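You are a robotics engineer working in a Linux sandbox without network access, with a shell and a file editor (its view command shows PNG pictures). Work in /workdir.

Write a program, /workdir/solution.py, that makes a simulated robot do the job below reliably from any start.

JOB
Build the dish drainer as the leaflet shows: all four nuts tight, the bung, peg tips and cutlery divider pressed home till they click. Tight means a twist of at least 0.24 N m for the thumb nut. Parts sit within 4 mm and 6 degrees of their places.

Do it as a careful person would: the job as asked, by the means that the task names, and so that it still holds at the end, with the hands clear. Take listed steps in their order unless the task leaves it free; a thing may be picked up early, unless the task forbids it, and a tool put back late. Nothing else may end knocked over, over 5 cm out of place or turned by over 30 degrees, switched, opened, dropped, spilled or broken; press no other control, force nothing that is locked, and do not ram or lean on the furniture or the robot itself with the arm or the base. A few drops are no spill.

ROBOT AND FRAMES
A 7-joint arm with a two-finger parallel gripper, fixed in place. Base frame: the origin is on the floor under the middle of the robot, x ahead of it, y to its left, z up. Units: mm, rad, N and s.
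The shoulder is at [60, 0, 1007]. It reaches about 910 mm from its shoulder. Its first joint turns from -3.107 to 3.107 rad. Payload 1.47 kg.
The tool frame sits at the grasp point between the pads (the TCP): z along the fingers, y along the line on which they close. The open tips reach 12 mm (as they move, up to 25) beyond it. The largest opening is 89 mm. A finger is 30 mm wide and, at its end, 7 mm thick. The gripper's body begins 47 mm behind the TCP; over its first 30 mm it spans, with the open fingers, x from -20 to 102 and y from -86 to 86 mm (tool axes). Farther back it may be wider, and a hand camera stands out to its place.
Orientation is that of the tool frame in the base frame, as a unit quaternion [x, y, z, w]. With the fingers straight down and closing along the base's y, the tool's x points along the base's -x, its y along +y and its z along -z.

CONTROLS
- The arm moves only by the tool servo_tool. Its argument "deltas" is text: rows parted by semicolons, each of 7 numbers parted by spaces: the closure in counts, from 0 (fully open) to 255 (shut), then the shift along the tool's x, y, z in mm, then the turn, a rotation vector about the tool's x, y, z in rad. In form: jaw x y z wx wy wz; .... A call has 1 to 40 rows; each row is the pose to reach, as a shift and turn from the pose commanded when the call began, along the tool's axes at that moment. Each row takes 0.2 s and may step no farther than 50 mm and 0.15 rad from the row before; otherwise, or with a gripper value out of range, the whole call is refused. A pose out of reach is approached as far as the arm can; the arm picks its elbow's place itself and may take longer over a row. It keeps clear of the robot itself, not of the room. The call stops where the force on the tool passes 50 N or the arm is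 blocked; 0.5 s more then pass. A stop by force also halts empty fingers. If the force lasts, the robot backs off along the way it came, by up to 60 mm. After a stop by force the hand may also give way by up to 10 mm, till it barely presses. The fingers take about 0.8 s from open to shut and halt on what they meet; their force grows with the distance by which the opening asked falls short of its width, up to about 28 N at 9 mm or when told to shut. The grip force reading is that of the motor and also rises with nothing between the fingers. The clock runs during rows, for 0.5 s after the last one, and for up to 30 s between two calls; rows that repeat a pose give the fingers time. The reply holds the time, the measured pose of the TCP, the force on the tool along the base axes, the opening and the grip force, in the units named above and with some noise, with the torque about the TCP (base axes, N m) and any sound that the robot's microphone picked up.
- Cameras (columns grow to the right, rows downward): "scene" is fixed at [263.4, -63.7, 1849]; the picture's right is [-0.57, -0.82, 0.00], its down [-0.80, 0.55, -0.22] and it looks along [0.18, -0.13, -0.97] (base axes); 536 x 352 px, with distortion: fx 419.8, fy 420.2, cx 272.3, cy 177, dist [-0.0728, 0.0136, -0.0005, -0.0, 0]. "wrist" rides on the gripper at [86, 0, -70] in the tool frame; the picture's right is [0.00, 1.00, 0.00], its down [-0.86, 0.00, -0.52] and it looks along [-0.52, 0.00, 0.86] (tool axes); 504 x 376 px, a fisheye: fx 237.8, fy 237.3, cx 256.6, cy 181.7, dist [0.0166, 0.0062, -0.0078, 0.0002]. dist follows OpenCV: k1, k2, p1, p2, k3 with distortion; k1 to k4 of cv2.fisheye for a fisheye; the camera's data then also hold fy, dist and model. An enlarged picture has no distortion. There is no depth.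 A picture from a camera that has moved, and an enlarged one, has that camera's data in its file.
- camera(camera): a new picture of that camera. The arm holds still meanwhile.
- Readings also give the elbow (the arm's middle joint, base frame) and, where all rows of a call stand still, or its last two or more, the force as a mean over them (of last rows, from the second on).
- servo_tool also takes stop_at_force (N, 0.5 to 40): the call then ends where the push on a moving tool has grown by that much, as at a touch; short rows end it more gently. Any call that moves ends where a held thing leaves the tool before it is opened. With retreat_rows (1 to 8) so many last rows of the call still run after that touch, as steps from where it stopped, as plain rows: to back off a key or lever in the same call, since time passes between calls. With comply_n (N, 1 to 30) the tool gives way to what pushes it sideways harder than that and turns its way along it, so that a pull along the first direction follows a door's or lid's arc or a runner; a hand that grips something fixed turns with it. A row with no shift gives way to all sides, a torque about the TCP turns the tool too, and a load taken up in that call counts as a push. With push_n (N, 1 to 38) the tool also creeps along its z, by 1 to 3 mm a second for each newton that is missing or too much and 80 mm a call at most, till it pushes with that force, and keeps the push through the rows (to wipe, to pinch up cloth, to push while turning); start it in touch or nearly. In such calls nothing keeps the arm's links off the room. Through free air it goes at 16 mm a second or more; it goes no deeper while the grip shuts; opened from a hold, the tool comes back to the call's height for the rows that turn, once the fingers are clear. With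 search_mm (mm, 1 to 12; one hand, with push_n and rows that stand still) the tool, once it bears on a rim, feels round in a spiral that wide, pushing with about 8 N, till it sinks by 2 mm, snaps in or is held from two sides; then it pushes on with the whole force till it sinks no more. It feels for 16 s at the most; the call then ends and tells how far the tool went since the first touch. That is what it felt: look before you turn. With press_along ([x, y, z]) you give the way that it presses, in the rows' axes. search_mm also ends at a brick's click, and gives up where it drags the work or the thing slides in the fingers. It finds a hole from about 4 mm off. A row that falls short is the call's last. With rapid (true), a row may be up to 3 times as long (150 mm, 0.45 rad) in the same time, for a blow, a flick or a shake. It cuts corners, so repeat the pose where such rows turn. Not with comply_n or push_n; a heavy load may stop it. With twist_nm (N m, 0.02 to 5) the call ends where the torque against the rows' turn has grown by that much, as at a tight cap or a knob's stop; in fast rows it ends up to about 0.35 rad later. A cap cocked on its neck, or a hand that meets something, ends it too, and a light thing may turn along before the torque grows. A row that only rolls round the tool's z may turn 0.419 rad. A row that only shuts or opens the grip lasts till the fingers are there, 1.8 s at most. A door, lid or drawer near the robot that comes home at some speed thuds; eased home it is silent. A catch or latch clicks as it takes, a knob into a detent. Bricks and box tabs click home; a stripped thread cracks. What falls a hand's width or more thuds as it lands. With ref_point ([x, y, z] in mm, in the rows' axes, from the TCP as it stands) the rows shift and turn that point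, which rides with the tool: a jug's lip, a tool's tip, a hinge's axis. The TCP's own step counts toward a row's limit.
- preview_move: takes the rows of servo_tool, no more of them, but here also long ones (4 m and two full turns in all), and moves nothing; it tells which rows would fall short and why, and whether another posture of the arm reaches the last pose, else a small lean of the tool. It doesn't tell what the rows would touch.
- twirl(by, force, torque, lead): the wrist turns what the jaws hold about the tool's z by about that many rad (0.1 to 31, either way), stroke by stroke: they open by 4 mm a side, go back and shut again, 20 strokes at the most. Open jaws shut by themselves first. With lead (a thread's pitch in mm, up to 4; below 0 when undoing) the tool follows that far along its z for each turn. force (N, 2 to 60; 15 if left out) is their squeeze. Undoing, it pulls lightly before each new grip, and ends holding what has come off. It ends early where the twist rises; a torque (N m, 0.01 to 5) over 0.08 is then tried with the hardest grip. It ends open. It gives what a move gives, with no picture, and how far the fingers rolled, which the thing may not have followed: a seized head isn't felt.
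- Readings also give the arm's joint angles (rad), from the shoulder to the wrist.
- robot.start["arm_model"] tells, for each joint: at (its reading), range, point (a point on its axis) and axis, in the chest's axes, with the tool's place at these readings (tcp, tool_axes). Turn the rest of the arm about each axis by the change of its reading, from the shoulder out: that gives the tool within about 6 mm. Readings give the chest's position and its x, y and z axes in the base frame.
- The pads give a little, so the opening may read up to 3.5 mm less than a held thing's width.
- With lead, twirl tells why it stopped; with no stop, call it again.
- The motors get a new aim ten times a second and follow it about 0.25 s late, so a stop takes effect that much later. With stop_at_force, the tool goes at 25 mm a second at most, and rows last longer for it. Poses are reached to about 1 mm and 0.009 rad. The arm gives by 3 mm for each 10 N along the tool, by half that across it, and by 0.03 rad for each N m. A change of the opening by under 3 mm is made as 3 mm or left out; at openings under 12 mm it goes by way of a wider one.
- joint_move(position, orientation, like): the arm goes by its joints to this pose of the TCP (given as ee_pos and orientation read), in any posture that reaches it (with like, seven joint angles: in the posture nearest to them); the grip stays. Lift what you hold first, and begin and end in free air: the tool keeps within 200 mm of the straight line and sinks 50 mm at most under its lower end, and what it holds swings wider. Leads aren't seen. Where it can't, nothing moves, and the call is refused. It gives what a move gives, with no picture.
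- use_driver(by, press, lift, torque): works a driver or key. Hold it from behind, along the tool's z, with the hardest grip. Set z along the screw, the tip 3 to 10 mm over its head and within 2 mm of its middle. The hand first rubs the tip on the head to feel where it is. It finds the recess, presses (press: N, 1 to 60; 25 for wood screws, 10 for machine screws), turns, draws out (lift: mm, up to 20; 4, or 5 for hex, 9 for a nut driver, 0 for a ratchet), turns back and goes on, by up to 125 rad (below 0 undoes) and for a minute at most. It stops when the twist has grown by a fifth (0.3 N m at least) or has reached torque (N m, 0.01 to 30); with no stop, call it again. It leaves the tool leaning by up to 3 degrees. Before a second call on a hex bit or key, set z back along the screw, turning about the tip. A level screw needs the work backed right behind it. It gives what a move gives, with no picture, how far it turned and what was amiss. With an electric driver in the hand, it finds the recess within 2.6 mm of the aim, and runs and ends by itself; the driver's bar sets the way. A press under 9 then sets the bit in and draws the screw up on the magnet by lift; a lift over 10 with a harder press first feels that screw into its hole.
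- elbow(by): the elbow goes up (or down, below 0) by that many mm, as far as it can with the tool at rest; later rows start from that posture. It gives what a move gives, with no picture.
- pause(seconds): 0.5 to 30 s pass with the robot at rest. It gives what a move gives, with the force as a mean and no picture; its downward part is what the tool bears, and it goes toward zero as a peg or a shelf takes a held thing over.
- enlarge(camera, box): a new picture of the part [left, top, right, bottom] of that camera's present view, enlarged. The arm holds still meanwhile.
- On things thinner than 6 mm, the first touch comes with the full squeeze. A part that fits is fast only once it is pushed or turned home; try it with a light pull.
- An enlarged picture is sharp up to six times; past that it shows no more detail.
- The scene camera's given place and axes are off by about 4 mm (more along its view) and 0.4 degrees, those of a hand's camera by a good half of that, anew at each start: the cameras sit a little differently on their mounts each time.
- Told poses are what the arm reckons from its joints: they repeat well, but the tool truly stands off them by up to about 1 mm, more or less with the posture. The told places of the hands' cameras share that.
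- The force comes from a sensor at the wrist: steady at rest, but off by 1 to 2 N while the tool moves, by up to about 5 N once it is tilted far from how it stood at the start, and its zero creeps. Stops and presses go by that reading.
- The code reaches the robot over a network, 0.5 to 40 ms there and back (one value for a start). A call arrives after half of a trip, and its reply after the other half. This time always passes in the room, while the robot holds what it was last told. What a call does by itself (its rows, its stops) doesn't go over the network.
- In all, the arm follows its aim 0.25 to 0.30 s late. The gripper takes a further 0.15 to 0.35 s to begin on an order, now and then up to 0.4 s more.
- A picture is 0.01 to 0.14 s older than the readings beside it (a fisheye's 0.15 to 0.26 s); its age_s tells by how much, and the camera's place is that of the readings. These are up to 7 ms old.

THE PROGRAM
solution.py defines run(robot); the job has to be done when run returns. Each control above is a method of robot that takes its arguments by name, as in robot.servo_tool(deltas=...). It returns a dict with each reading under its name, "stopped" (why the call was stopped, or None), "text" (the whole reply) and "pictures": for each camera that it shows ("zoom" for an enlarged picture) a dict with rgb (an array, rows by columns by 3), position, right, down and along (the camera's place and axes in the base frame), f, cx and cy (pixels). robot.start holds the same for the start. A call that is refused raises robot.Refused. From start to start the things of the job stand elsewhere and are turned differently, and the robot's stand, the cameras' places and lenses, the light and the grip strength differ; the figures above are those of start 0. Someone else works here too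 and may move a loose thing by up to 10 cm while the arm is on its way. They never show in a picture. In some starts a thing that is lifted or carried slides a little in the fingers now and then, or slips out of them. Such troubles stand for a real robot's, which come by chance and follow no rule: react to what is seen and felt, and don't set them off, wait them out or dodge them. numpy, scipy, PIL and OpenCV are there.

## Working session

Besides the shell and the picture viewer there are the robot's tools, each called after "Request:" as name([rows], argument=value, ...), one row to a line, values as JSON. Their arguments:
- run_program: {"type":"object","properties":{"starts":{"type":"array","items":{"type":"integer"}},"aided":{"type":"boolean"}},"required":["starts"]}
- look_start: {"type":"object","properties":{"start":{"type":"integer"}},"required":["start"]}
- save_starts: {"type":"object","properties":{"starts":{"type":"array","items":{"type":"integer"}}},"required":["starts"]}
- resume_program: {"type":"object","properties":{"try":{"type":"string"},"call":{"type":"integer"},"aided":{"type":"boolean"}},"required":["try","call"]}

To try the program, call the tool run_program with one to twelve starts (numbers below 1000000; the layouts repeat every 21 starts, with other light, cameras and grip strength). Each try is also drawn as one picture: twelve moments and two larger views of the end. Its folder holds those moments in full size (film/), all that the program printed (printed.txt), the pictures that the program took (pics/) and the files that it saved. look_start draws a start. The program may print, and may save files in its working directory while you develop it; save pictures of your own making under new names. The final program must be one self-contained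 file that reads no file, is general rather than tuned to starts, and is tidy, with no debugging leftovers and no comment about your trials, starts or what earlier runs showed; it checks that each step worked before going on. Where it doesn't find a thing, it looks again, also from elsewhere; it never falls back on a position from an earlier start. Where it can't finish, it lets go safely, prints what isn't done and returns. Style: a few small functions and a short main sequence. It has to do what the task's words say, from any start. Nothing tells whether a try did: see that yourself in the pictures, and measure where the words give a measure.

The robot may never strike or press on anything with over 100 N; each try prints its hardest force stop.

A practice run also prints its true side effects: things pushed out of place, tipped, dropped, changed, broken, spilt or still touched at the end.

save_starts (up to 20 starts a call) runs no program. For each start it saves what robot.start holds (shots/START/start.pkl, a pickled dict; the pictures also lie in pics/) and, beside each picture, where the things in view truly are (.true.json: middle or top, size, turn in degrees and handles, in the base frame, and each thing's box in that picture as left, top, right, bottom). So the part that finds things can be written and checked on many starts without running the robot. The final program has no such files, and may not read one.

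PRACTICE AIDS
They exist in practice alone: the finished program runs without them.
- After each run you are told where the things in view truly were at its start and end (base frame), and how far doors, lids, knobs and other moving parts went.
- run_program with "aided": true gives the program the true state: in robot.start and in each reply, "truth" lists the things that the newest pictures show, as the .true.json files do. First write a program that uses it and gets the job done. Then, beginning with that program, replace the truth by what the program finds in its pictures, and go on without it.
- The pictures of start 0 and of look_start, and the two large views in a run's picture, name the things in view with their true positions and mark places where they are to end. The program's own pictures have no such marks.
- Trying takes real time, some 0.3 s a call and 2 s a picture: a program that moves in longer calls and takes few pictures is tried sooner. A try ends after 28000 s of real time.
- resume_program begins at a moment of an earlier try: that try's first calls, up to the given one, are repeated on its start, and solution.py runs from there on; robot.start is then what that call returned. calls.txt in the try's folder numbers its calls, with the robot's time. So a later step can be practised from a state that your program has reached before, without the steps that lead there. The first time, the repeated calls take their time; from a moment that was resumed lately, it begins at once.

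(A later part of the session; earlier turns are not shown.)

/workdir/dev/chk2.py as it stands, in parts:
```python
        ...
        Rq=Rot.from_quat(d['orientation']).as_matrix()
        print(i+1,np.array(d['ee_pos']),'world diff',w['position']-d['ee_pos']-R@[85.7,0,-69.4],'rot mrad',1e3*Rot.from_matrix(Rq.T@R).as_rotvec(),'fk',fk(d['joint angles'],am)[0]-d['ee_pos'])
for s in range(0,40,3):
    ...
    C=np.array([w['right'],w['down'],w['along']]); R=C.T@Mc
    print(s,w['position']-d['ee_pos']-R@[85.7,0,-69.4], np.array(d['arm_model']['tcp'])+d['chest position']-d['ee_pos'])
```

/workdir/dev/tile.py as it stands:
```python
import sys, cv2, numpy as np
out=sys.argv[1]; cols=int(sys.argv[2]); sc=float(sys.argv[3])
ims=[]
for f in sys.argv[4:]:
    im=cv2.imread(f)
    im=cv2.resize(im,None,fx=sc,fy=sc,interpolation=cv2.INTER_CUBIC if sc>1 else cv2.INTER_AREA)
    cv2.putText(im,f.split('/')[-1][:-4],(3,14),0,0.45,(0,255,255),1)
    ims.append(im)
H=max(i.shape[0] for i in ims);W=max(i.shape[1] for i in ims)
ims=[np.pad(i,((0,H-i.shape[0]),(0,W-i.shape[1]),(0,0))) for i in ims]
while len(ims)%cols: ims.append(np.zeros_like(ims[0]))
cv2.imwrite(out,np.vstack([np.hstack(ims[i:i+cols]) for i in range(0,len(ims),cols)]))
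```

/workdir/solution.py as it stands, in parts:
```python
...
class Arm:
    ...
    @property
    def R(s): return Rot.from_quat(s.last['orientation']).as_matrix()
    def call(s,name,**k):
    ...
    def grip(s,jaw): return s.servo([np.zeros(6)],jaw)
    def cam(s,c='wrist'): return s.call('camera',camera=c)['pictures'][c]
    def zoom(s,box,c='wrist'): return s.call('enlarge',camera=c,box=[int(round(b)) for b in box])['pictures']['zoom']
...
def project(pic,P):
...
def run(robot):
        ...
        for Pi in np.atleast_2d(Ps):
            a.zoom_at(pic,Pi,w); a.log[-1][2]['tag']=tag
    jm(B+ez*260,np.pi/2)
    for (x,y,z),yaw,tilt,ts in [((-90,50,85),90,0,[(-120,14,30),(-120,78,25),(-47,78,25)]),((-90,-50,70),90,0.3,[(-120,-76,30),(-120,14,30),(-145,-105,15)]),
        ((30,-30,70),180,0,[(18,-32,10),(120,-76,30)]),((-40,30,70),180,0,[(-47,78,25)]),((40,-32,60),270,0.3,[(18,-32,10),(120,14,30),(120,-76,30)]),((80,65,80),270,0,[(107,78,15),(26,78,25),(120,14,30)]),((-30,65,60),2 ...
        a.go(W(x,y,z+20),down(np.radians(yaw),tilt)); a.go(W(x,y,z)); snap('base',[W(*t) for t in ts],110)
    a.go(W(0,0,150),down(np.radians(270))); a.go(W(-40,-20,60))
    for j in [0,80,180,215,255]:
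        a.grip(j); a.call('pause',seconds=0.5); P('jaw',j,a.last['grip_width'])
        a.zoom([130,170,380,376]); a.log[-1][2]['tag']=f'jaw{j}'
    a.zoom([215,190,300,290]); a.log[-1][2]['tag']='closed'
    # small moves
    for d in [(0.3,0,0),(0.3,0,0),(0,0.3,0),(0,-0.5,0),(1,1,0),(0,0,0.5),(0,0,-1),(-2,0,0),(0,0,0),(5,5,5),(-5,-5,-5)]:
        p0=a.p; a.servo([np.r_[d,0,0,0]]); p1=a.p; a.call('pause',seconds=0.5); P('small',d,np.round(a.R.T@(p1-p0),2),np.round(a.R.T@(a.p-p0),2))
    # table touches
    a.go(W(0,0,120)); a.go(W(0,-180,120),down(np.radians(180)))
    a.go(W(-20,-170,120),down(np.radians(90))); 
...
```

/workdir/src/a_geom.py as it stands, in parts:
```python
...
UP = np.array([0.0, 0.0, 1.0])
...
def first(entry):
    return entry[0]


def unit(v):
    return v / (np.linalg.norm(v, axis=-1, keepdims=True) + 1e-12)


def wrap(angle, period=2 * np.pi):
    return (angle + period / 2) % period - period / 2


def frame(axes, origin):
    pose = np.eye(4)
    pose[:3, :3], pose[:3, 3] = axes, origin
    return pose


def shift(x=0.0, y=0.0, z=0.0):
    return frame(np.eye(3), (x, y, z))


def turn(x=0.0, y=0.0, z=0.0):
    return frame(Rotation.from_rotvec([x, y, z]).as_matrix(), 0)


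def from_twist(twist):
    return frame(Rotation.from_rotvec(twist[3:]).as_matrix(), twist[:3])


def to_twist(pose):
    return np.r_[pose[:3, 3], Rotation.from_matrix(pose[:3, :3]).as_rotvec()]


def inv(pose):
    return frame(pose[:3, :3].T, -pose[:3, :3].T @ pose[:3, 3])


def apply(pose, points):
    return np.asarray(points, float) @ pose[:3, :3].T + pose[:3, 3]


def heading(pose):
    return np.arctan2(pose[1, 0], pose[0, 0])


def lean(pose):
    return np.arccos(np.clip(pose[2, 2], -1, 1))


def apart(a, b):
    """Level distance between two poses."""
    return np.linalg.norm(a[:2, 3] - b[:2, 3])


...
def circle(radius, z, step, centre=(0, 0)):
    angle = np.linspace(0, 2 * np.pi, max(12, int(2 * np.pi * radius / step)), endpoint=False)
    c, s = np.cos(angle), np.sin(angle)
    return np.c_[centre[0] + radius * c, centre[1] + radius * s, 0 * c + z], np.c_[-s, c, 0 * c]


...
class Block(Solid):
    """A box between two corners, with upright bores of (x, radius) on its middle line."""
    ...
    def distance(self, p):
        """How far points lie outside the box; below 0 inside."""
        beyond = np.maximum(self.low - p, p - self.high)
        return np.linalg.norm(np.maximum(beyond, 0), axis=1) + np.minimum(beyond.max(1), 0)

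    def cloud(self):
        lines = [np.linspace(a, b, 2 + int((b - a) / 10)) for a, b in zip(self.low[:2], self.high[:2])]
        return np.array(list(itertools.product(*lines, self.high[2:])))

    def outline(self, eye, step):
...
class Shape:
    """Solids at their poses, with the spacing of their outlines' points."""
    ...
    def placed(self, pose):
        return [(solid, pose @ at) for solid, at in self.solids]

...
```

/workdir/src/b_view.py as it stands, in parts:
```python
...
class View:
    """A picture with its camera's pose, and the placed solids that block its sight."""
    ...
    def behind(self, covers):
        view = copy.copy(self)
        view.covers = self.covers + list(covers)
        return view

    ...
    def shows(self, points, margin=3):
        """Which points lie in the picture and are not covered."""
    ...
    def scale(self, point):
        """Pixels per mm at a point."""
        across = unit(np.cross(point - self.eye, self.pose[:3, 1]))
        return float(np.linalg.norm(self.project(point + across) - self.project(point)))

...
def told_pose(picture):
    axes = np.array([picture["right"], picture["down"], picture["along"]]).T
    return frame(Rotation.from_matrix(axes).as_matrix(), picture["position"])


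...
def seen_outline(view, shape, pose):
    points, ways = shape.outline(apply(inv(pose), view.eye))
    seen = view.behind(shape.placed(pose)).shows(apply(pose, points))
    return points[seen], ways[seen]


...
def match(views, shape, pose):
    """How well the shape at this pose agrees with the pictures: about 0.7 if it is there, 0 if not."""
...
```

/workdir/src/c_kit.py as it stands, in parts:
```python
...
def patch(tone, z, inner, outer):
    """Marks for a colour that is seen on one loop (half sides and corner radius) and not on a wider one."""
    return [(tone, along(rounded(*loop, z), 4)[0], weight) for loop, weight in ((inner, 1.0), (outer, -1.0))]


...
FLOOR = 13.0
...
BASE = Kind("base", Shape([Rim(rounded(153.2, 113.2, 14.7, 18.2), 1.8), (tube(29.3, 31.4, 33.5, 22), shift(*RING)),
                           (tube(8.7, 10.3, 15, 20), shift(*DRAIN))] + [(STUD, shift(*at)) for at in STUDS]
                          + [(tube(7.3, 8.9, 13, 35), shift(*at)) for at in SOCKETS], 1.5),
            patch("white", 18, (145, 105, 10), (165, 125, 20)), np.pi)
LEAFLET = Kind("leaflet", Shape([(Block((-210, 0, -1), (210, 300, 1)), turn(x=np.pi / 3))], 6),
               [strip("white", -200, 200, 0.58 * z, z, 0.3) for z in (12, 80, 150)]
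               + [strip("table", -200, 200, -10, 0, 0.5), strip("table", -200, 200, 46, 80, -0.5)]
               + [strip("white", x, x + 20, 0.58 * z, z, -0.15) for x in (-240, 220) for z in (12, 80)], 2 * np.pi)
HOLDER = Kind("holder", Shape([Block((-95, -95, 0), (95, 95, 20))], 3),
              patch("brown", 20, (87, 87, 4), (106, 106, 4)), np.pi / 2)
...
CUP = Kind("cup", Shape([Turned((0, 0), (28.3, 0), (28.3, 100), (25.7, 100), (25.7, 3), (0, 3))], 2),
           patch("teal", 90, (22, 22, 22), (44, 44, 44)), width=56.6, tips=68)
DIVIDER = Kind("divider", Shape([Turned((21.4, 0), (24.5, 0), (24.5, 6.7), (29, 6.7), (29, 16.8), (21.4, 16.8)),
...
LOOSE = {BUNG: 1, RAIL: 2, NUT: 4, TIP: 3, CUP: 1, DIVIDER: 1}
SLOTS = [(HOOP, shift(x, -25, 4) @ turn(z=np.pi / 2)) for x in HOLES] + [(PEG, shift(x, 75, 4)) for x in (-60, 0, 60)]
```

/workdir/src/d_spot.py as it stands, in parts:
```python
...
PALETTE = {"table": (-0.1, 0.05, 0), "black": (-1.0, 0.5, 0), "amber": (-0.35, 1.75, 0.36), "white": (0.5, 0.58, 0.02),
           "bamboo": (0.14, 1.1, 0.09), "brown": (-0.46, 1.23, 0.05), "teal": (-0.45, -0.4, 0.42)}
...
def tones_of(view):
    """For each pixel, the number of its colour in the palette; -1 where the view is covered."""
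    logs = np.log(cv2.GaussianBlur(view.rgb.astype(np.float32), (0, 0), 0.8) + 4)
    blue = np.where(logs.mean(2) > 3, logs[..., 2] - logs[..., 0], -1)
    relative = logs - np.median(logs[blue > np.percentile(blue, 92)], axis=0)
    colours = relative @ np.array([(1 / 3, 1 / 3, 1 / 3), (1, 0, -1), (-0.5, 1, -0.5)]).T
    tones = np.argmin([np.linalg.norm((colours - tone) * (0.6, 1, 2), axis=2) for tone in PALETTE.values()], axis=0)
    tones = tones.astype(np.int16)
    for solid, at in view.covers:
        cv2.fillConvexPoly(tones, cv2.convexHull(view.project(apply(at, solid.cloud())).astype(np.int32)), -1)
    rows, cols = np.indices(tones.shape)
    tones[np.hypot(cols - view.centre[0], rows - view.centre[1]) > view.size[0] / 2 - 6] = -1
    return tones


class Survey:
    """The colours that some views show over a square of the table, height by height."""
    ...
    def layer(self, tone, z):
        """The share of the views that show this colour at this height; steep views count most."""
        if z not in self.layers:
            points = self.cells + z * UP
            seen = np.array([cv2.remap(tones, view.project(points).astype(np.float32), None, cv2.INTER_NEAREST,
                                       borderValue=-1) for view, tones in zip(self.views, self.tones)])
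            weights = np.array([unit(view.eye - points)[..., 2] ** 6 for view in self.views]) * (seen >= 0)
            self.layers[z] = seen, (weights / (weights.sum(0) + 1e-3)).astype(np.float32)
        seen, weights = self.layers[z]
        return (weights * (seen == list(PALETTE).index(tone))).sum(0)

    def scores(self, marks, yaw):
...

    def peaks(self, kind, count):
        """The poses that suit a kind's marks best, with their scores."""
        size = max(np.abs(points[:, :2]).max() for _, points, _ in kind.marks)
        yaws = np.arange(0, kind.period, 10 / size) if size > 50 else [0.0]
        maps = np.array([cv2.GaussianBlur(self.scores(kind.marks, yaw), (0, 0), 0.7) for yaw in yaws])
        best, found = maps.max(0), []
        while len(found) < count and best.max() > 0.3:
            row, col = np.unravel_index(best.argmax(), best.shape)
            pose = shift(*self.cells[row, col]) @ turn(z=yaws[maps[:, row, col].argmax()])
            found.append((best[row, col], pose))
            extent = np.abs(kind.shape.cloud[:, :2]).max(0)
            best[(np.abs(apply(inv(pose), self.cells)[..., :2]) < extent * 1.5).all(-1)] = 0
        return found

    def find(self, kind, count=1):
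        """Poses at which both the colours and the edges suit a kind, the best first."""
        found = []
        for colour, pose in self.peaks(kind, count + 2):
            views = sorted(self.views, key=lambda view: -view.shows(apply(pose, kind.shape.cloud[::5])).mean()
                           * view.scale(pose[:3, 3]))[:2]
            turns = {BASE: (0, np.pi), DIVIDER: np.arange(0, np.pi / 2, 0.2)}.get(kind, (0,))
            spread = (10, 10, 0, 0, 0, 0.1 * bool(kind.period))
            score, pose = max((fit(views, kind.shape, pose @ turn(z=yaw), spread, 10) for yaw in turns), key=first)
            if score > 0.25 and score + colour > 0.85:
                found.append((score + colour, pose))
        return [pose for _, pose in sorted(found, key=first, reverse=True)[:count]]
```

View /workdir/dev/t.png

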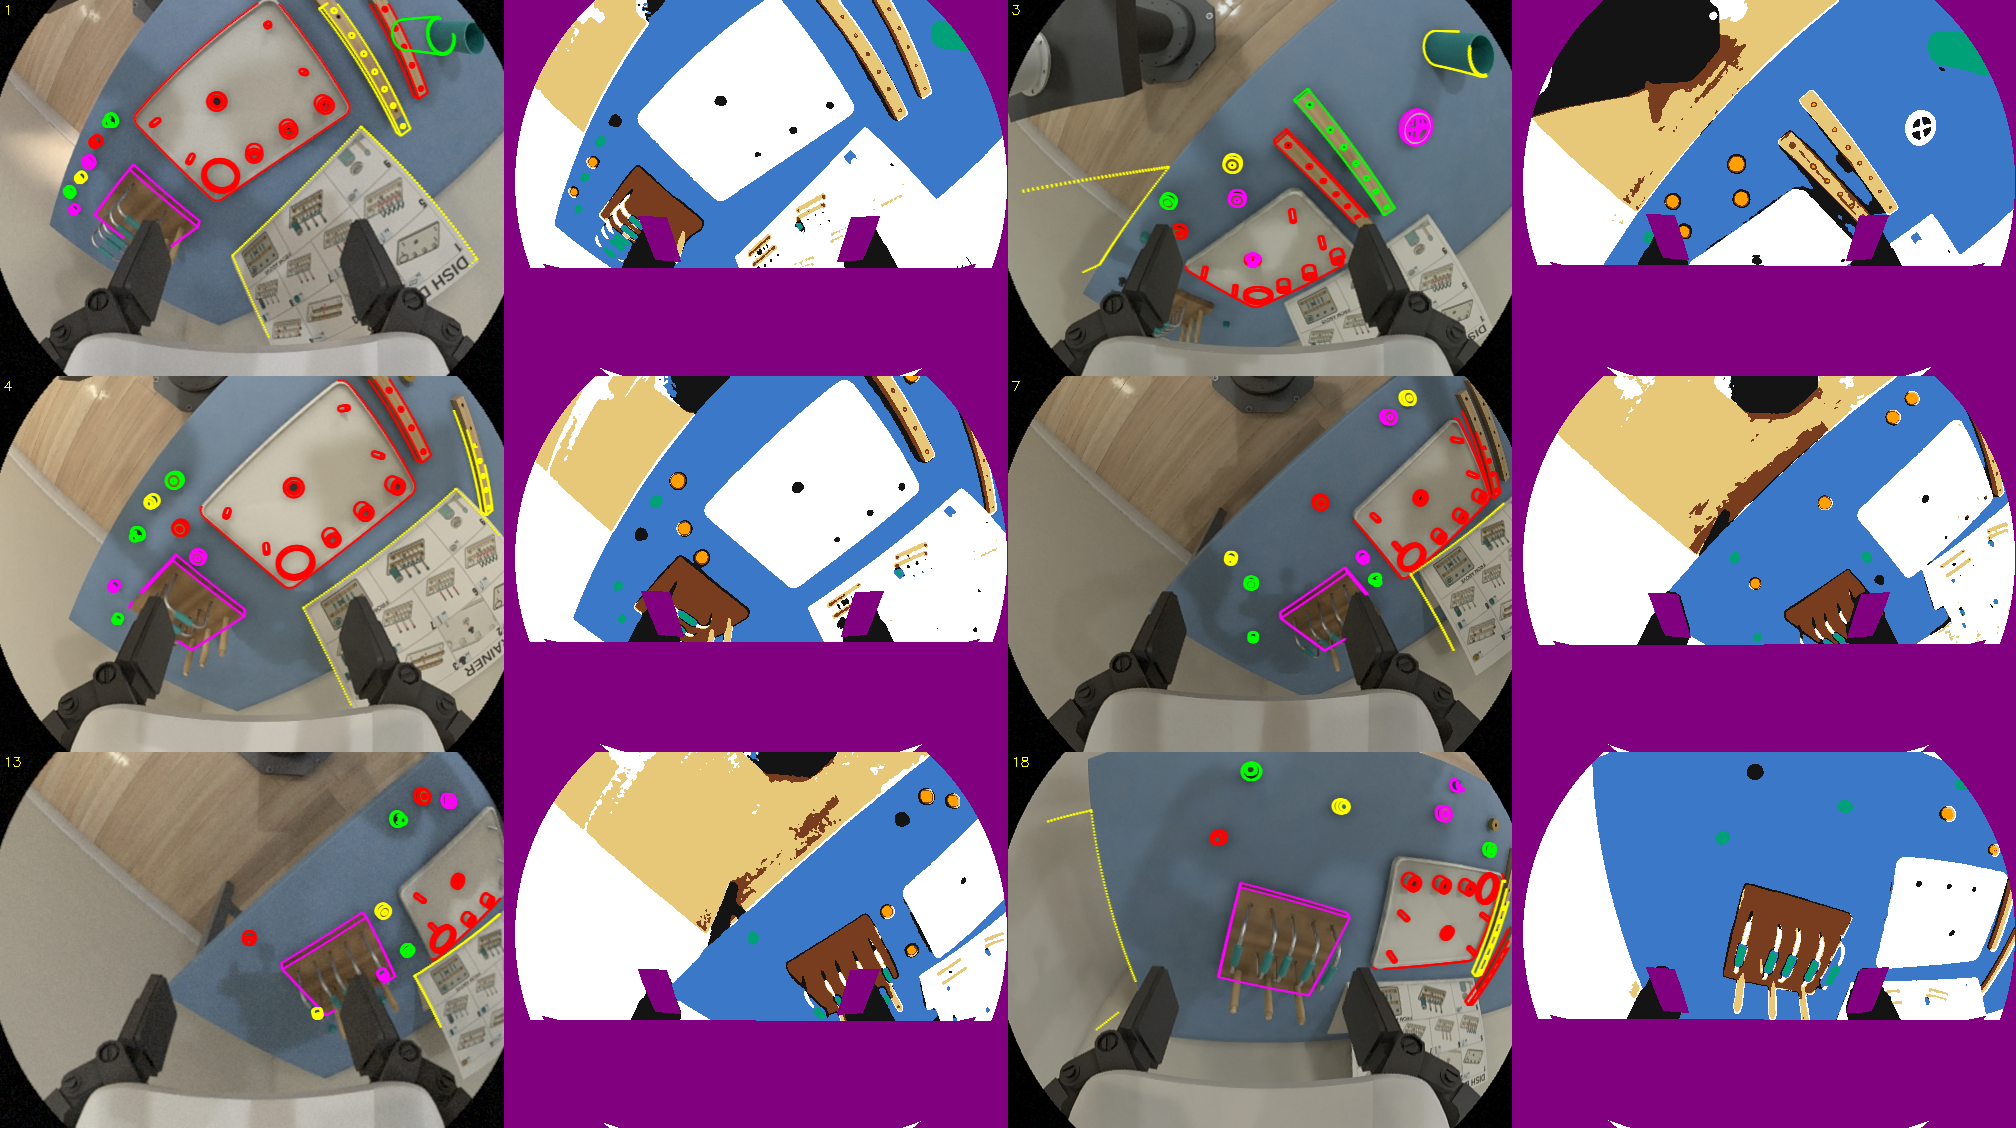

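```bash
cd /workdir && python3 - <<'EOF'
s=open('src/a_geom.py').read()
s=s.replace('''        lines = [np.linspace(a, b, 2 + int((b - a) / 10)) for a, b in zip(self.low[:2], self.high[:2])]
        return np.array(list(itertools.product(*lines, self.high[2:])))
''','''        lines = [np.linspace(a, b, 2 + int((b - a) / 10)) for a, b in zip(self.low[:2], self.high[:2])]
        return np.stack(np.meshgrid(*lines, [self.low[2], self.high[2]]), -1).reshape(-1, 3)
''')
open('src/a_geom.py','w').write(s)
s=open('src/c_kit.py').read()
s=s.replace('''patch("teal", 90, (22, 22, 22), (44, 44, 44)), width''','''patch("teal", 98, (25, 25, 25), (38, 38, 38)) + [("teal", circle(22, 4, 4)[0], 0.3)], width''')
open('src/c_kit.py','w').write(s)
s=open('src/d_spot.py').read()
s=s.replace('''    tones = tones.astype(np.int16)
''','''    tones = tones.astype(np.int16)
    light = (40 * logs.mean(2)).astype(np.uint8)
    shaded = (tones == list(PALETTE).index("black")) & (light > cv2.medianBlur(light, 51) - 16.0)
    tones[shaded] = list(PALETTE).index("table")
''')
s=s.replace('''    def peaks(self, kind, count):
        """The poses that suit a kind's marks best, with their scores."""
        size = max(np.abs(points[:, :2]).max() for _, points, _ in kind.marks)
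        yaws = np.arange(0, kind.period, 10 / size) if size > 50 else [0.0]
''','''    def peaks(self, kind, count, yaws):
        """The poses that suit a kind's marks best, with their scores."""
''').replace('''    def find(self, kind, count=1):
        """Poses at which both the colours and the edges suit a kind, the best first."""
        found = []
        for colour, pose in self.peaks(kind, count + 2):
''','''    def find(self, kind, count=1, yaws=None):
        """Poses at which both the colours and the edges suit a kind, the best first."""
        if yaws is None:
            yaws = np.arange(0, kind.period, 0.075) if kind.shape.cloud[:, 0].max() > 50 else [0.0]
        found = []
        for colour, pose in self.peaks(kind, count + 2, yaws):
''')
s=s.replace('''        if z not in self.layers:
            points = self.cells + z * UP
            seen = np.array([cv2.remap(tones, view.project(points).astype(np.float32), None, cv2.INTER_NEAREST,
                                       borderValue=-1) for view, tones in zip(self.views, self.tones)])
            weights = np.array([unit(view.eye - points)[..., 2] ** 6 for view in self.views]) * (seen >= 0)
            self.layers[z] = seen, (weights / (weights.sum(0) + 1e-3)).astype(np.float32)
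        seen, weights = self.layers[z]
        return (weights * (seen == list(PALETTE).index(tone))).sum(0)
''','''        if (tone, z) not in self.layers:
            points = self.cells + z * UP
            seen = np.array([cv2.remap(tones, view.project(points).astype(np.float32), None, cv2.INTER_NEAREST,
                                       borderValue=-1) for view, tones in zip(self.views, self.tones)])
            weights = np.array([unit(view.eye - points)[..., 2] ** 6 for view in self.views]) * (seen >= 0)
            share = (weights * (seen == list(PALETTE).index(tone))).sum(0) / (weights.sum(0) + 1e-3)
            self.layers[tone, z] = share.astype(np.float32)
        return self.layers[tone, z]
''')
open('src/d_spot.py','w').write(s)
EOF
cat > src/e_arm.py <<'EOF'
# ---------------------------------------------------------------- the arm

SHOULDER = np.array([60.0, 0.0, 1007.0])
WIDEST = 88.8


def tips_beyond(width):
    """How far the fingertips lie beyond the TCP at an opening."""
    return np.interp(width, [0, 14, 26, 61, 89], [24.5, 25, 25, 21, 12])


def hand_blocks(width):
    """The fingers, knuckles and palm in the tool frame."""
    tip, inner = tips_beyond(width), width / 2
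    parts = [(15, 7, tip - 20, tip), (15, 14, tip - 60, tip - 20), (20, 42, -85, tip - 48)]
    return [Block((-x, side * inner, low), (x, side * (inner + thick), high))
            for side in (1, -1) for x, thick, low, high in parts] + [Block((-38, -65, -130), (38, 65, -62))]


CAMERA = Block((20, -25, -250), (104, 25, -47))


def downward(yaw, pitch=0.0, roll=0.0):
    """Fingers down, the camera's side toward yaw; a pitch leans the fingers toward that side."""
    return turn(z=yaw) @ turn(x=np.pi) @ turn(y=pitch) @ turn(x=roll)


def bearing(point):
    return np.arctan2(point[1] - SHOULDER[1], point[0] - SHOULDER[0])


def to_polar(tool):
    """A tool pose as bearing, radius, height, the wrist's turn, and its lean."""
    azimuth, yaw = bearing(tool[:3, 3]), heading(tool)
    return np.r_[azimuth, apart(tool, shift(*SHOULDER)), tool[2, 3], wrap(azimuth - yaw),
                 to_twist(inv(downward(yaw)) @ tool)[3:]]


def from_polar(polar):
    azimuth, radius, z, wrist = polar[:4]
    place = shift(SHOULDER[0] + radius * np.cos(azimuth), SHOULDER[1] + radius * np.sin(azimuth), z)
    return place @ downward(azimuth - wrist) @ turn(*polar[4:])


def stretch(tool):
    """The distance from shoulder to wrist that a pose needs; the arm has 649 mm."""
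    flange = apply(inv(tool), SHOULDER) + (0, 0, 247)
    return np.hypot(flange[2], np.hypot(flange[0], flange[1]) - 76)


def within_reach(tool, limit=625):
    """The pose, drawn toward the robot as far as it takes to be reached."""
    polar = to_polar(tool)
    while stretch(from_polar(polar)) > limit and polar[1] > 300:
        polar[1] -= 5
    return from_polar(polar)


def arc(start, goal, pace=45.0):
    """Poses from start to goal that swing round the robot and keep the wrist off its stop."""
    a, b = to_polar(start), to_polar(goal)
    change = b - a
    length = np.linalg.norm([change[0] * max(a[1], b[1]), change[1], change[2]])
    angle = np.linalg.norm(np.r_[change[0] - change[3], change[4:]])
    count = int(np.ceil(max(length / pace, angle / 0.125, 0.01)))
    return [from_polar(a + change * share) for share in np.arange(1, count + 1) / count]


class Arm:
    """The robot, with its latest readings and the place of its hand camera."""

    def __init__(self, robot):
        self.robot, self.now, self.jaw, self.still = robot, robot.start, 0, True
        self.lens = robot.start["pictures"]["wrist"]
        self.told_mount = self.mount = inv(self.tool) @ told_pose(self.lens)

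    @property
    def tool(self):
        return frame(Rotation.from_quat(self.now["orientation"]).as_matrix(), self.now["ee_pos"])

    @property
    def width(self):
        return self.now["grip_width"]

    def call(self, name, **arguments):
        self.now = getattr(self.robot, name)(**arguments)
        self.still = name == "pause"
        return self.now

    def rest(self):
        if not self.still:
            self.call("pause", seconds=0.5)

    def aim_jaw(self, width):
        self.jaw = int(np.clip(round((WIDEST - width) / 0.349), 0, 255))

    def rows(self, twists, **options):
        deltas = ";".join(f"{self.jaw} " + " ".join(f"{value:.4f}" for value in twist) for twist in twists)
        return self.call("servo_tool", deltas=deltas, **options)

    def follow(self, poses, **options):
        """Goes through the poses; False if it was stopped on the way."""
        start = self.tool
        for i in range(0, len(poses), 40):
            if self.rows([to_twist(inv(start) @ pose) for pose in poses[i:i + 40]], **options)["stopped"]:
                return False
            start = poses[min(i + 39, len(poses) - 1)]
        return True

    def move(self, goal, pace=40.0, **options):
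        """Goes straight to a pose, by pace mm a row."""
        start = self.tool
        twist = to_twist(inv(start) @ goal)
        count = int(np.ceil(max(np.linalg.norm(twist[:3]) / pace, np.linalg.norm(twist[3:]) / 0.12, 0.01)))
        return self.follow([start @ from_twist(twist * (i + 1) / count) for i in range(count)], **options)

    def lift(self, height, pace=40.0, **options):
        return self.move(shift(z=height) @ self.tool, pace, **options)

    def grip(self, width):
        self.aim_jaw(width)
        self.rows([np.zeros(6)])

    def view(self, picture):
        tool = self.tool
        error = tool @ self.mount @ inv(tool @ self.told_mount)
        pose = frame(error[:3, :3] @ told_pose(picture)[:3, :3], (tool @ self.mount)[:3, 3])
        return View(picture, pose, [(block, tool) for block in hand_blocks(self.width)])

    def look(self):
        self.rest()
        return self.view(self.robot.camera(camera="wrist")["pictures"]["wrist"])

    def zoom(self, points, margin=8.0):
        """An enlarged picture of some points and of margin mm round them."""
        self.rest()
        whole = View(self.lens, self.tool @ self.mount)
        pixels = np.clip(whole.project(points), 0, whole.size)
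        low, high = pixels.min(0), pixels.max(0)
        side = int(np.clip((high - low).max() + 2 * margin * whole.scale(points.mean(0)), 84, 300))
        corner = np.clip((low + high - side) / 2, 0, whole.size - side).astype(int)
        box = [int(value) for value in np.r_[corner, corner + side]]
        return self.view(self.robot.enlarge(camera="wrist", box=box)["pictures"]["zoom"])


EOF
cat > src/f_bench.py <<'EOF'
# ---------------------------------------------------------------- what stands on the table

class Trouble(Exception):
    """A step did not work."""


@dataclass(eq=False)
class Thing:
    kind: Kind
    pose: np.ndarray

    @property
    def cloud(self):
        return apply(self.pose, self.kind.shape.cloud)

    @property
    def solids(self):
        return self.kind.shape.placed(self.pose)


class Bench:
    """The arm, and all that it knows to be on the table."""

    def __init__(self, robot):
        self.arm = Arm(robot)
        self.level = SHOULDER[2] - 270
        self.base = self.holder = self.leaflet = None
        self.loose, self.built = [], []  # built things have their poses in the base's frame
        self.held = None  # with its pose in the tool's frame

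    def fitted(self):
        return [Thing(part.kind, self.base.pose @ part.pose) for part in self.built]

    def things(self, but=None):
        fixed = [self.base, self.holder, self.leaflet]
        return [thing for thing in fixed + self.loose + self.fitted() if thing not in (None, but)]

    def obstacles(self, but=None):
        return np.vstack([thing.cloud for thing in self.things(but)] + [np.zeros((0, 3))])

    def covers(self, but=None):
        """The solids that can stand between the camera and a thing."""
        held = [Thing(self.held.kind, self.arm.tool @ self.held.pose)] if self.held not in (None, but) else []
        return [solid for thing in self.things(but) + held for solid in thing.solids]

    def travel(self, goal, width=None):
        """Takes the hand to a pose, as high as it must go to clear what is in its way."""
        arm, points = self.arm, self.obstacles()
        blocks = hand_blocks(arm.width if width is None else max(width, arm.width)) + [CAMERA]
        if self.held:
            blocks.append(Block(self.held.cloud.min(0), self.held.cloud.max(0)))
        start = arm.tool
        for height in np.arange(self.level + 70, self.level + 460, 30):
            a, b = (within_reach(shift(z=max(height - pose[2, 3], 0)) @ pose, 635) for pose in (start, goal))
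            across = arc(a, b)
            if all(clearance(pose, blocks, points, self.level) > 25 for pose in [a] + across):
                break
        done = arm.move(a) if a[2, 3] > start[2, 3] + 1 else True
        if width is not None:
            arm.aim_jaw(width)
        if not (done and arm.follow(across + arc(b, goal, 30))):
            raise Trouble(f"the arm was stopped on its way: {arm.now['stopped']}")


def clearance(tool, blocks, points, level=-np.inf):
    """The least distance (up to 40 mm) from blocks in the tool's frame to some points and to the table."""
    near = apply(inv(tool), points[np.linalg.norm(points[:, :2] - tool[:2, 3], axis=1) < 230])
    lowest = min(tool[2, 3] + np.minimum(block.low * tool[2, :3], block.high * tool[2, :3]).sum() for block in blocks)
    return min([lowest - level] + [block.distance(near).min(initial=40) for block in blocks])


def overhead(bench, azimuth, radius, height):
    """A picture straight down on the table, with the TCP this high over it."""
    bench.travel(within_reach(from_polar([azimuth, radius, bench.level + height, 0, 0, 0.5, 0])), WIDEST)
    return bench.arm.look()


def survey(bench):
    """Finds the base, the leaflet, the holder and the loose parts."""
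    views = [overhead(bench, azimuth, 480, 380) for azimuth in (-0.9, -0.2, 0.5, 1.2)]
    middle = np.r_[SHOULDER[:2] + (350, 0), bench.level]
    whole = Survey(views, middle, 800)
    bases, holders = whole.find(BASE), whole.find(HOLDER)
    if not (bases and holders):
        raise Trouble("the base or the holder is not to be seen")
    bench.base = Thing(BASE, bases[0])
    facing = bearing(bases[0][:3, 3]) - np.pi / 2 + np.arange(-1, 1, 0.05)
    leaflets = Survey(views, bases[0][:3, 3], 480).find(LEAFLET, yaws=facing)
    bench.leaflet = Thing(LEAFLET, leaflets[0]) if leaflets else None
    turned = [holders[0] @ turn(z=k * np.pi / 2) for k in range(4)]
    bench.holder = Thing(HOLDER, max(turned, key=lambda pose: sum(
        match(views, kind.shape, pose @ slot) for kind, slot in SLOTS)))
    bench.loose = [Thing(kind, bench.holder.pose @ slot) for kind, slot in SLOTS]
    rest = Survey([view.behind(bench.covers()) for view in views], middle, 800)
    bench.loose += [Thing(kind, pose) for kind, count in LOOSE.items() for pose in rest.find(kind, count)]


def calibrate(bench):
    """Finds how the camera sits on the hand, from views of the base on all sides and a touch on its floor."""
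    arm, base = bench.arm, bench.base
    marks = BASE.shape.cloud[::25]
    sights = []
    for wrist in (-2.4, -0.8, 0.8, 2.4):
        polar = to_polar(base.pose @ shift(z=125) @ downward(0))
        bench.travel(from_polar(np.r_[polar[:3], wrist, 0, 0, 0]) @ shift(-35), 0)
        view = arm.look()
        score, pose = fit([view], BASE.shape, base.pose, (20, 20, 10, 0.02, 0.02, 0.1), 12)
        if score < 0.3:
            raise Trouble("the base is not where it was seen")
        seen = marks[view.shows(apply(pose, marks))]
        sights.append((view, seen, view.project(apply(pose, seen))))

    def misfit(x):
        pose = shift(*x[:3]) @ base.pose @ turn(z=x[3])
        gaps = [view.project(apply(view.pose @ inv(from_twist(x[4:])) @ inv(view.pose) @ pose, seen)) - pixels
                for view, seen, pixels in sights]
        return np.r_[np.concatenate(gaps).ravel(), x[4:] / (3, 3, 3, 0.005, 0.005, 0.005)]

    x = least_squares(misfit, np.zeros(10)).x
    arm.mount = arm.mount @ from_twist(x[4:])
    base.pose = shift(*x[:3]) @ base.pose @ turn(z=x[3])
    spot = frame(arm.tool[:3, :3], apply(base.pose, (-50, -10, FLOOR + tips_beyond(0))))
    arm.move(shift(z=12) @ spot)
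    if arm.move(shift(z=-12) @ spot, 1.5, stop_at_force=4):
        raise Trouble("the fingers did not meet the floor of the base")
    arm.rest()
    error = arm.tool[2, 3] - spot[2, 3]
    arm.mount = shift(z=-error) @ arm.mount
    bench.level = base.pose[2, 3] + error
    rise = shift(z=bench.level - bench.holder.pose[2, 3])
    for thing in bench.things(base):
        thing.pose = rise @ thing.pose
    base.pose[2, 3] = bench.level
    arm.lift(60)


EOF
cat > dev/hooks.py <<'EOF'

# ======== dev hooks
import pickle, time, os, sys, traceback
np.set_printoptions(precision=2,suppress=True,linewidth=170)
_out=open('out.txt','w'); _n=[0]; _log=[]; _t=[0.]; _calls=[0]
os.makedirs('fits',exist_ok=True)
def P(*x): print('[%d %.0f]'%(_calls[0],_t[0]),*x,file=_out,flush=True)
def _overlay(view,items,text=''):
    im=(255*(view.rgb[:,:,::-1]/255.)**0.7).astype(np.uint8).copy()
    for k,(sh,po) in enumerate(items):
        p,w=seen_outline(view,sh,po)
        for u in view.project(apply(po,p)):
            cv2.circle(im,(int(u[0]*16),int(u[1]*16)),8,[(0,0,255),(0,255,255),(255,0,255),(0,255,0)][k%4],-1,cv2.LINE_AA,4)
    cv2.putText(im,text,(3,14),0,0.45,(0,255,255),1)
    return im
def SNAP(view,items=(),text=''):
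    _n[0]+=1; cv2.imwrite('fits/%03d.jpg'%_n[0],_overlay(view,items,'%d %s'%(_n[0],text))); return _n[0]
def _name(shape): return next((k for k,v in globals().items() if isinstance(v,Kind) and v.shape is shape),'?')
_fit=fit
def fit(views,shape,expected,spread,reach,*a,**k):
    t=time.process_time(); score,pose=_fit(views,shape,expected,spread,reach,*a,**k); t=time.process_time()-t
    who=sys._getframe(1).f_code.co_name
    if who not in('<genexpr>','find'):
        ids=[SNAP(v,[(shape,pose)],'%s %s %.2f'%(who,_name(shape),score)) for v in views]
        P('   fit',who,_name(shape),ids,'%.2f'%score,'at',pose[:3,3],'d',pose[:3,3]-expected[:3,3],np.degrees(to_twist(inv(expected)@pose)[3:]),'%.1fs'%t)
        if DUMP: pickle.dump(([(dict(rgb=v.rgb,focal=v.focal,centre=v.centre,lens=v.lens,pose=v.pose)) for v in views],_name(shape),expected,pose,_last[0]),open('fits/%03d.pkl'%ids[0],'wb'))
    return score,pose
DUMP=True; _last=[None]
class Rec:
    def __init__(s,r): s._r=r; s.start=r.start; s.Refused=r.Refused
    def __getattr__(s,name):
        def f(**k):
            _calls[0]+=1; r=getattr(s._r,name)(**k)
            if 'ee_pos' in r:
                _t[0]=r['t']; _last[0]={a:r[a] for a in('ee_pos','orientation','grip_width')}
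                o={a:b for a,b in k.items() if a!='deltas'}
                extra=[l for l in r['text'].split('\n') if l.split(':')[0] not in('t','ee_pos','orientation','force','torque','grip_width','grasp_force','joint angles','elbow','chest position','chest axes',"joints allow a turn about the tool's z of",'mean force','')]
                d=k.get('deltas','').split(';')
                P('  ',name[:5],*([len(d),' '.join('%.3g'%float(v) for v in d[-1].split())] if d[0] else []),o or '','>',*r['ee_pos'],'F',*r['force'],'w',r['grip_width'],'j3/7',r['joint angles'][2],r['joint angles'][6],*extra)
            return r
        return f
def SCENE(robot,point,w=60,text=''):
    p=robot.start['pictures']['scene']; v=View(dict(p,model=None),told_pose(p)); u=v.project(np.array(point,float)); h=w*2/3
    u=np.clip(u,(w/2,h/2),v.size-(w/2,h/2)); z=robot.enlarge(camera='scene',box=[int(a) for a in(u[0]-w/2,u[1]-h/2,u[0]+w/2,u[1]+h/2)])['pictures']['zoom']
    return SNAP(View(z,told_pose(z)),[],text)
_run=run
def run(robot):
    try: _run(Rec(robot))
    except BaseException:
        P(traceback.format_exc()); raise
    finally: P('end')
EOF
cat > dev/mk.sh <<'EOF'
#!/bin/bash
# usage: mk.sh [experiment file]  (dev build with hooks)
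cd /workdir; cat src/*.py $1 dev/hooks.py > solution.py; python3 -m py_compile solution.py && rm -rf __pycache__
EOF
chmod +x dev/mk.sh
cat > dev/e4.py <<'EOF'
def run(robot):
    b=Bench(robot); arm=b.arm
    survey(b)
    for t in b.things(): P(t.kind.name,t.pose[:3,3],np.degrees(heading(t.pose)).round(1))
    m0=arm.mount.copy(); calibrate(b); P('mount',to_twist(inv(m0)@arm.mount)*[1,1,1,1e3,1e3,1e3],'level',b.level,b.base.pose[:3,3])
    pickle.dump(dict(mount=arm.mount,told=arm.told_mount,level=b.level,things=[(t.kind.name,t.pose) for t in b.things()],lens=arm.lens),open('state.pkl','wb'))
    # hand model against the scene camera
    for wrist,w in ((0,88.8),(1.5,25),(2.8,25)):
        b.travel(from_polar([-0.1,420,b.level+150,wrist,0,0,0]),w); arm.rest()
        p=robot.start['pictures']['scene']; v=View(dict(p,model=None),told_pose(p)); u=v.project(apply(arm.tool,(20,0,-50)))
        z=robot.enlarge(camera='scene',box=[int(a) for a in(u[0]-66,u[1]-44,u[0]+66,u[1]+44)])['pictures']['zoom']
        SNAP(View(z,told_pose(z)),[(Shape(hand_blocks(arm.width)+[CAMERA],5),arm.tool)]); SNAP(View(z,told_pose(z)))
    SNAP(arm.look(),[(Shape(hand_blocks(arm.width),2),arm.tool)])
    # settling
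    rng=np.random.default_rng(0); home=arm.tool
    for k in range(6):
        goal=shift(*rng.normal(0,1.5,2),-8*(k%2))@home@turn(z=rng.normal(0,.01))
        for i in range(4):
            arm.move(goal); arm.rest(); e=to_twist(inv(goal)@arm.tool); P('settle',k,i,e[:3],e[3:]*1e3)
EOF
dev/mk.sh dev/e4.py
```

```text
(no output)
```

Request:
run_program(starts=[1], aided=true)

```text
start 1: the program ran to its end; ended at 110 s after 86 calls; force stops 0; side effects: none; picture: runs/009_start1/film.png
truly, at the start (base frame, mm): dish drainer base middle [427.0, 306.0, 761.0], turned -52.0 degrees; bamboo rail middle [324.0, 508.0, 749.0], turned 40.0 degrees; bamboo rail middle [270.0, 563.0, 749.0], turned 36.0 degrees; plate hoop middle [600.0, 112.0, 795.0], turned -50.0 degrees; plate hoop middle [623.0, 85.0, 795.0], turned -50.0 degrees; plate hoop middle [647.0, 58.0, 795.0], turned -50.0 degrees; plate hoop middle [667.0, 34.0, 795.0], turned -50.0 degrees; plate hoop middle [693.0, 3.0, 795.0], turned -50.0 degrees; glass peg middle [683.0, 170.0, 801.0], turned -50.0 degrees; glass peg middle [721.0, 124.0, 801.0], turned -50.0 degrees; glass peg middle [760.0, 78.0, 801.0], turned -50.0 degrees; cutlery cup middle [256.0, 672.0, 790.0], turned 19.0 degrees; drain bung middle [432.0, 63.0, 753.0], turned 75.0 degrees; thumb nut middle [169.0, 429.0, 748.0], turned -139.0 degrees; thumb nut middle [78.0, 457.0, 748.0], turned 83.0 degrees; thumb nut middle [516.0, -22.0, 748.0], turned 11.0 degrees
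truly, at the end (base frame, mm): dish drainer base middle [427.0, 306.0, 761.0], turned -52.0 degrees; bamboo rail middle [324.0, 508.0, 749.0], turned 40.0 degrees; bamboo rail middle [270.0, 563.0, 749.0], turned 36.0 degrees; plate hoop middle [600.0, 112.0, 795.0], turned -50.0 degrees; plate hoop middle [623.0, 85.0, 795.0], turned -50.0 degrees; plate hoop middle [647.0, 58.0, 795.0], turned -50.0 degrees; plate hoop middle [667.0, 34.0, 795.0], turned -50.0 degrees; plate hoop middle [693.0, 3.0, 795.0], turned -50.0 degrees; glass peg middle [683.0, 170.0, 801.0], turned -50.0 degrees; glass peg middle [721.0, 124.0, 801.0], turned -50.0 degrees; glass peg middle [760.0, 78.0, 801.0], turned -50.0 degrees; cutlery cup middle [256.0, 672.0, 790.0], turned 19.0 degrees; drain bung middle [432.0, 63.0, 753.0], turned 75.0 degrees; thumb nut middle [516.0, -22.0, 748.0], turned 11.0 degrees; thumb nut middle [593.0, -122.0, 748.0], turned -111.0 degrees; peg tip middle [472.0, 12.0, 750.0], turned -27.0 degrees
```

```bash
cd /workdir && grep -v "   servo\|   pause" runs/009_start1/out.txt | cut -c1-170; grep "   servo" runs/009_start1/out.txt | head -22 | cut -c1-170; python3 dev/tile.py dev/t.png 4 1 runs/009_start1/fits/*.jpg
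```

```text
[12 19] base [429.94 310.71 737.  ] -51.7
[12 19] holder [668.51  78.52 737.  ] -49.6
[12 19] leaflet [627.49 406.49 737.  ] -37.2
[12 19] hoop [602.78 117.1  741.  ] 40.4
[12 19] hoop [626.13  89.7  741.  ] 40.4
[12 19] hoop [649.49  62.3  741.  ] 40.4
[12 19] hoop [672.84  34.9  741.  ] 40.4
[12 19] hoop [696.19   7.5  741.  ] 40.4
[12 19] peg [686.68 172.83 741.  ] -49.6
[12 19] peg [725.6  127.16 741.  ] -49.6
[12 19] peg [764.51  81.5  741.  ] -49.6
[12 19] bung [432.92  65.38 737.  ] 0.0
[12 19] rail [323.55 514.3  737.  ] 40.8
[12 19] rail [268.28 569.81 737.  ] 36.6
[12 19] nut [518.53 -18.4  737.  ] 0.0
[12 19] nut [ 597.79 -119.95  737.  ] 0.0
[12 19] nut [166.29 432.29 737.  ] -0.0
[12 19] tip [558.57 -63.64 737.  ] 0.0
[12 19] tip [ 653.84 -133.65  737.  ] 0.0
[12 19] tip [474.14  15.08 737.  ] 0.0
[12 19] cup [253.51 681.52 737.  ] 0.0
[12 19] divider [142.5  598.63 737.  ] 58.5
[15 33]    fit calibrate BASE [1] 0.73 at [423.74 306.   742.24] d [-6.2  -4.72  5.24] [-0.17 -0.07 -0.28] 0.1s
[18 37]    fit calibrate BASE [2] 0.73 at [427.7  309.79 740.59] d [-2.23 -0.92  3.59] [ 0.4  -0.12 -0.27] 0.1s
[21 42]    fit calibrate BASE [3] 0.79 at [431.33 307.19 741.55] d [ 1.39 -3.52  4.55] [ 1.16  0.22 -0.23] 0.1s
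[24 46]    fit calibrate BASE [4] 0.65 at [429.67 305.14 739.15] d [-0.27 -5.57  2.15] [0.6  0.78 0.5 ] 0.1s
[28 53] mount [ 1.11  2.38  2.04  1.62 -0.01 -0.59] level 740.4000000759759 [427.96 307.12 740.4 ]
[40 68] settle 0 0 [0.14 0.24 0.1 ] [-0.  -0.  -6.4]
[42 70] settle 0 1 [0.14 0.24 0.1 ] [-0.01  0.    1.54]
[44 72] settle 0 2 [0.14 0.24 0.1 ] [-0.01  0.    1.54]
[46 74] settle 0 3 [0.14 0.24 0.1 ] [-0.01  0.    1.54]
[48 75] settle 1 0 [-0.43 -0.51 -0.5 ] [-0.01  0.    4.33]
[50 77] settle 1 1 [-0.68 -0.36  0.3 ] [-0.    0.   -3.62]
[52 79] settle 1 2 [0.64 0.57 0.4 ] [-0.    0.   -3.62]
[54 81] settle 1 3 [ 0.65 -0.77 -0.4 ] [-0.01  0.    4.33]
[56 83] settle 2 0 [-0.28  0.11  0.2 ] [ 0.01  0.   -3.13]
[58 84] settle 2 1 [-0.26  0.02  0.2 ] [ 0.01  0.   -3.13]
[60 86] settle 2 2 [-0.25  0.02 -0.8 ] [-0.    0.    7.04]
[62 88] settle 2 3 [0.62 0.24 0.2 ] [ 0.01  0.   -3.13]
[64 90] settle 3 0 [-0.27  0.28 -0.1 ] [-0.    0.   -0.41]
[66 92] settle 3 1 [-0.27  0.28 -0.  ] [-0.    0.   -0.41]
[68 94] settle 3 2 [ 0.59 -0.75  0.3 ] [-0.    0.   -0.41]
[70 95] settle 3 3 [-0.15  0.21 -0.  ] [-0.    0.   -0.41]
[72 97] settle 4 0 [0.73 0.01 0.2 ] [0.01 0.   2.29]
[74 99] settle 4 1 [-0.21  0.08  0.2 ] [0.01 0.   2.29]
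[76 101] settle 4 2 [-0.19 -0.02 -0.8 ] [0.01 0.   2.29]
[78 103] settle 4 3 [-0.31  0.05  0.2 ] [ 0.02  0.   -5.65]
[80 104] settle 5 0 [ 0.19  0.06 -0.2 ] [-0.24  1.99  3.16]
[82 106] settle 5 1 [ 0.19  0.06 -0.2 ] [-0.24  1.99  3.16]
[84 108] settle 5 2 [-0.34 -0.27  0.2 ] [ 0.49 -3.97 -2.79]
[86 110] settle 5 3 [-0.34 -0.27  0.1 ] [ 0.49 -3.97 -2.79]
[86 110] end
[1 7]    servo 34 0 58.7 -710 -49.4 0.557 0.273 -2.19  > 358.5 -375.5 1117.2 F -0.3 0.0 0.6 w 88.8 j3/7 -0.421 0.19
[4 11]    servo 9 0 -97.8 -309 -53.7 0.336 -0.0003 -0.611  > 530.8 -95.8 1117.1 F -0.4 -0.3 -0.3 w 88.8 j3/7 -0.141 0.065
[7 14]    servo 9 0 -100 -310 -55 0.338 0.0027 -0.617  > 480.9 230.3 1118.2 F -0.6 -0.7 -0.9 w 88.8 j3/7 0.15 -0.059
[10 18]    servo 9 0 -99.7 -309 -53.9 0.338 0.0008 -0.615  > 233.0 446.7 1116.8 F -0.3 -0.7 -1.1 w 88.8 j3/7 0.424 -0.188
[13 32]    servo 17 254 -161 265 203 0.48 -0.338 -1.85  > 465.0 310.7 860.9 F -0.2 0.0 0.2 w 0.0 j3/7 0.086 -2.433
[16 36]    servo 14 254 36.2 -36.5 -0.552 -0.0033 -0.003 1.6  > 427.6 275.7 863.0 F 0.1 0.1 0.1 w 0.0 j3/7 -0.03 -0.857
[19 41]    servo 14 254 36.1 -35.2 0.805 -0.0001 -0.0022 1.6  > 395.6 314.7 861.9 F -0.1 0.0 0.2 w 0.0 j3/7 -0.045 0.853
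[22 45]    servo 14 254 35.6 -34.5 0.0092 -0.0002 -0.0031 1.6  > 434.3 345.3 861.2 F -0.1 0.1 0.1 w 0.0 j3/7 -0.265 2.375
[25 48]    servo 3 254 11 43.7 66.8 0 0 0  > 389.3 340.4 794.5 F 0.0 0.0 0.1 w 0.0 j3/7 -0.229 2.414
[26 51]    servo 16 254 0.298 0.0538 24 0 -0 0.0028 {'stop_at_force': 4} > 389.8 340.4 777.9 F 0.0 0.2 0.7 w 0.0 j3/7 -0.218 2.402 stopped in row 14: the force on the too
[28 53]    servo 2 254 -0.158 0.18 -60 0 0 0  > 388.7 340.0 837.8 F 0.0 0.0 0.1 w 0.0 j3/7 -0.241 2.445
[29 57]    servo 14 0 367 -138 -55 -0.0019 0.0068 -1.6  > 477.1 -41.5 892.0 F 0.1 0.1 0.1 w 88.8 j3/7 -0.539 0.049
[32 61]    servo 13 183 0.321 0.194 1.6 -0 -0.0031 1.5  > 477.7 -41.8 890.3 F 0.1 0.2 0.1 w 24.8 j3/7 -0.449 1.529
[35 65]    servo 12 183 0.0249 -0.202 -0 -0 -0 1.3  > 478.3 -42.1 890.1 F -0.1 0.1 0.1 w 24.8 j3/7 -0.374 2.827
[39 67]    servo 1 183 -0.136 -0.237 -0.0003 -0 0 0.0064  > 478.3 -42.1 890.2 F 0.1 0.2 -0.1 w 24.8 j3/7 -0.374 2.826
[41 69]    servo 1 183 -0.136 -0.237 -0.1 -0 0 0.0064  > 478.3 -42.1 890.2 F 0.1 0.2 0.0 w 24.8 j3/7 -0.374 2.834
[43 71]    servo 1 183 -0.138 -0.236 -0.1 0 -0 -0.0015  > 478.3 -42.1 890.2 F 0.1 -0.1 0.0 w 24.8 j3/7 -0.374 2.834
[45 72]    servo 1 183 -0.138 -0.236 -0.1 0 -0 -0.0015  > 478.3 -42.1 890.2 F 0.1 0.1 0.0 w 24.8 j3/7 -0.374 2.834
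[47 74]    servo 1 183 0.0148 -0.82 7.9 0 -0 -0.0043  > 479.1 -43.4 882.8 F 0.1 0.2 0.1 w 24.8 j3/7 -0.375 2.826
[49 76]    servo 1 183 0.437 0.51 0.501 0 -0 -0.0043  > 479.2 -43.1 881.8 F 0.1 0.1 0.1 w 24.8 j3/7 -0.375 2.817
[51 78]    servo 1 183 0.676 0.366 -0.299 0 -0 0.0036  > 477.7 -42.5 881.9 F 0.1 0.3 0.1 w 24.8 j3/7 -0.374 2.82
[53 80]    servo 1 183 -0.64 -0.571 -0.401 0 -0 0.0036  > 478.0 -43.9 882.9 F 0.1 0.2 0.0 w 24.8 j3/7 -0.375 2.827
```

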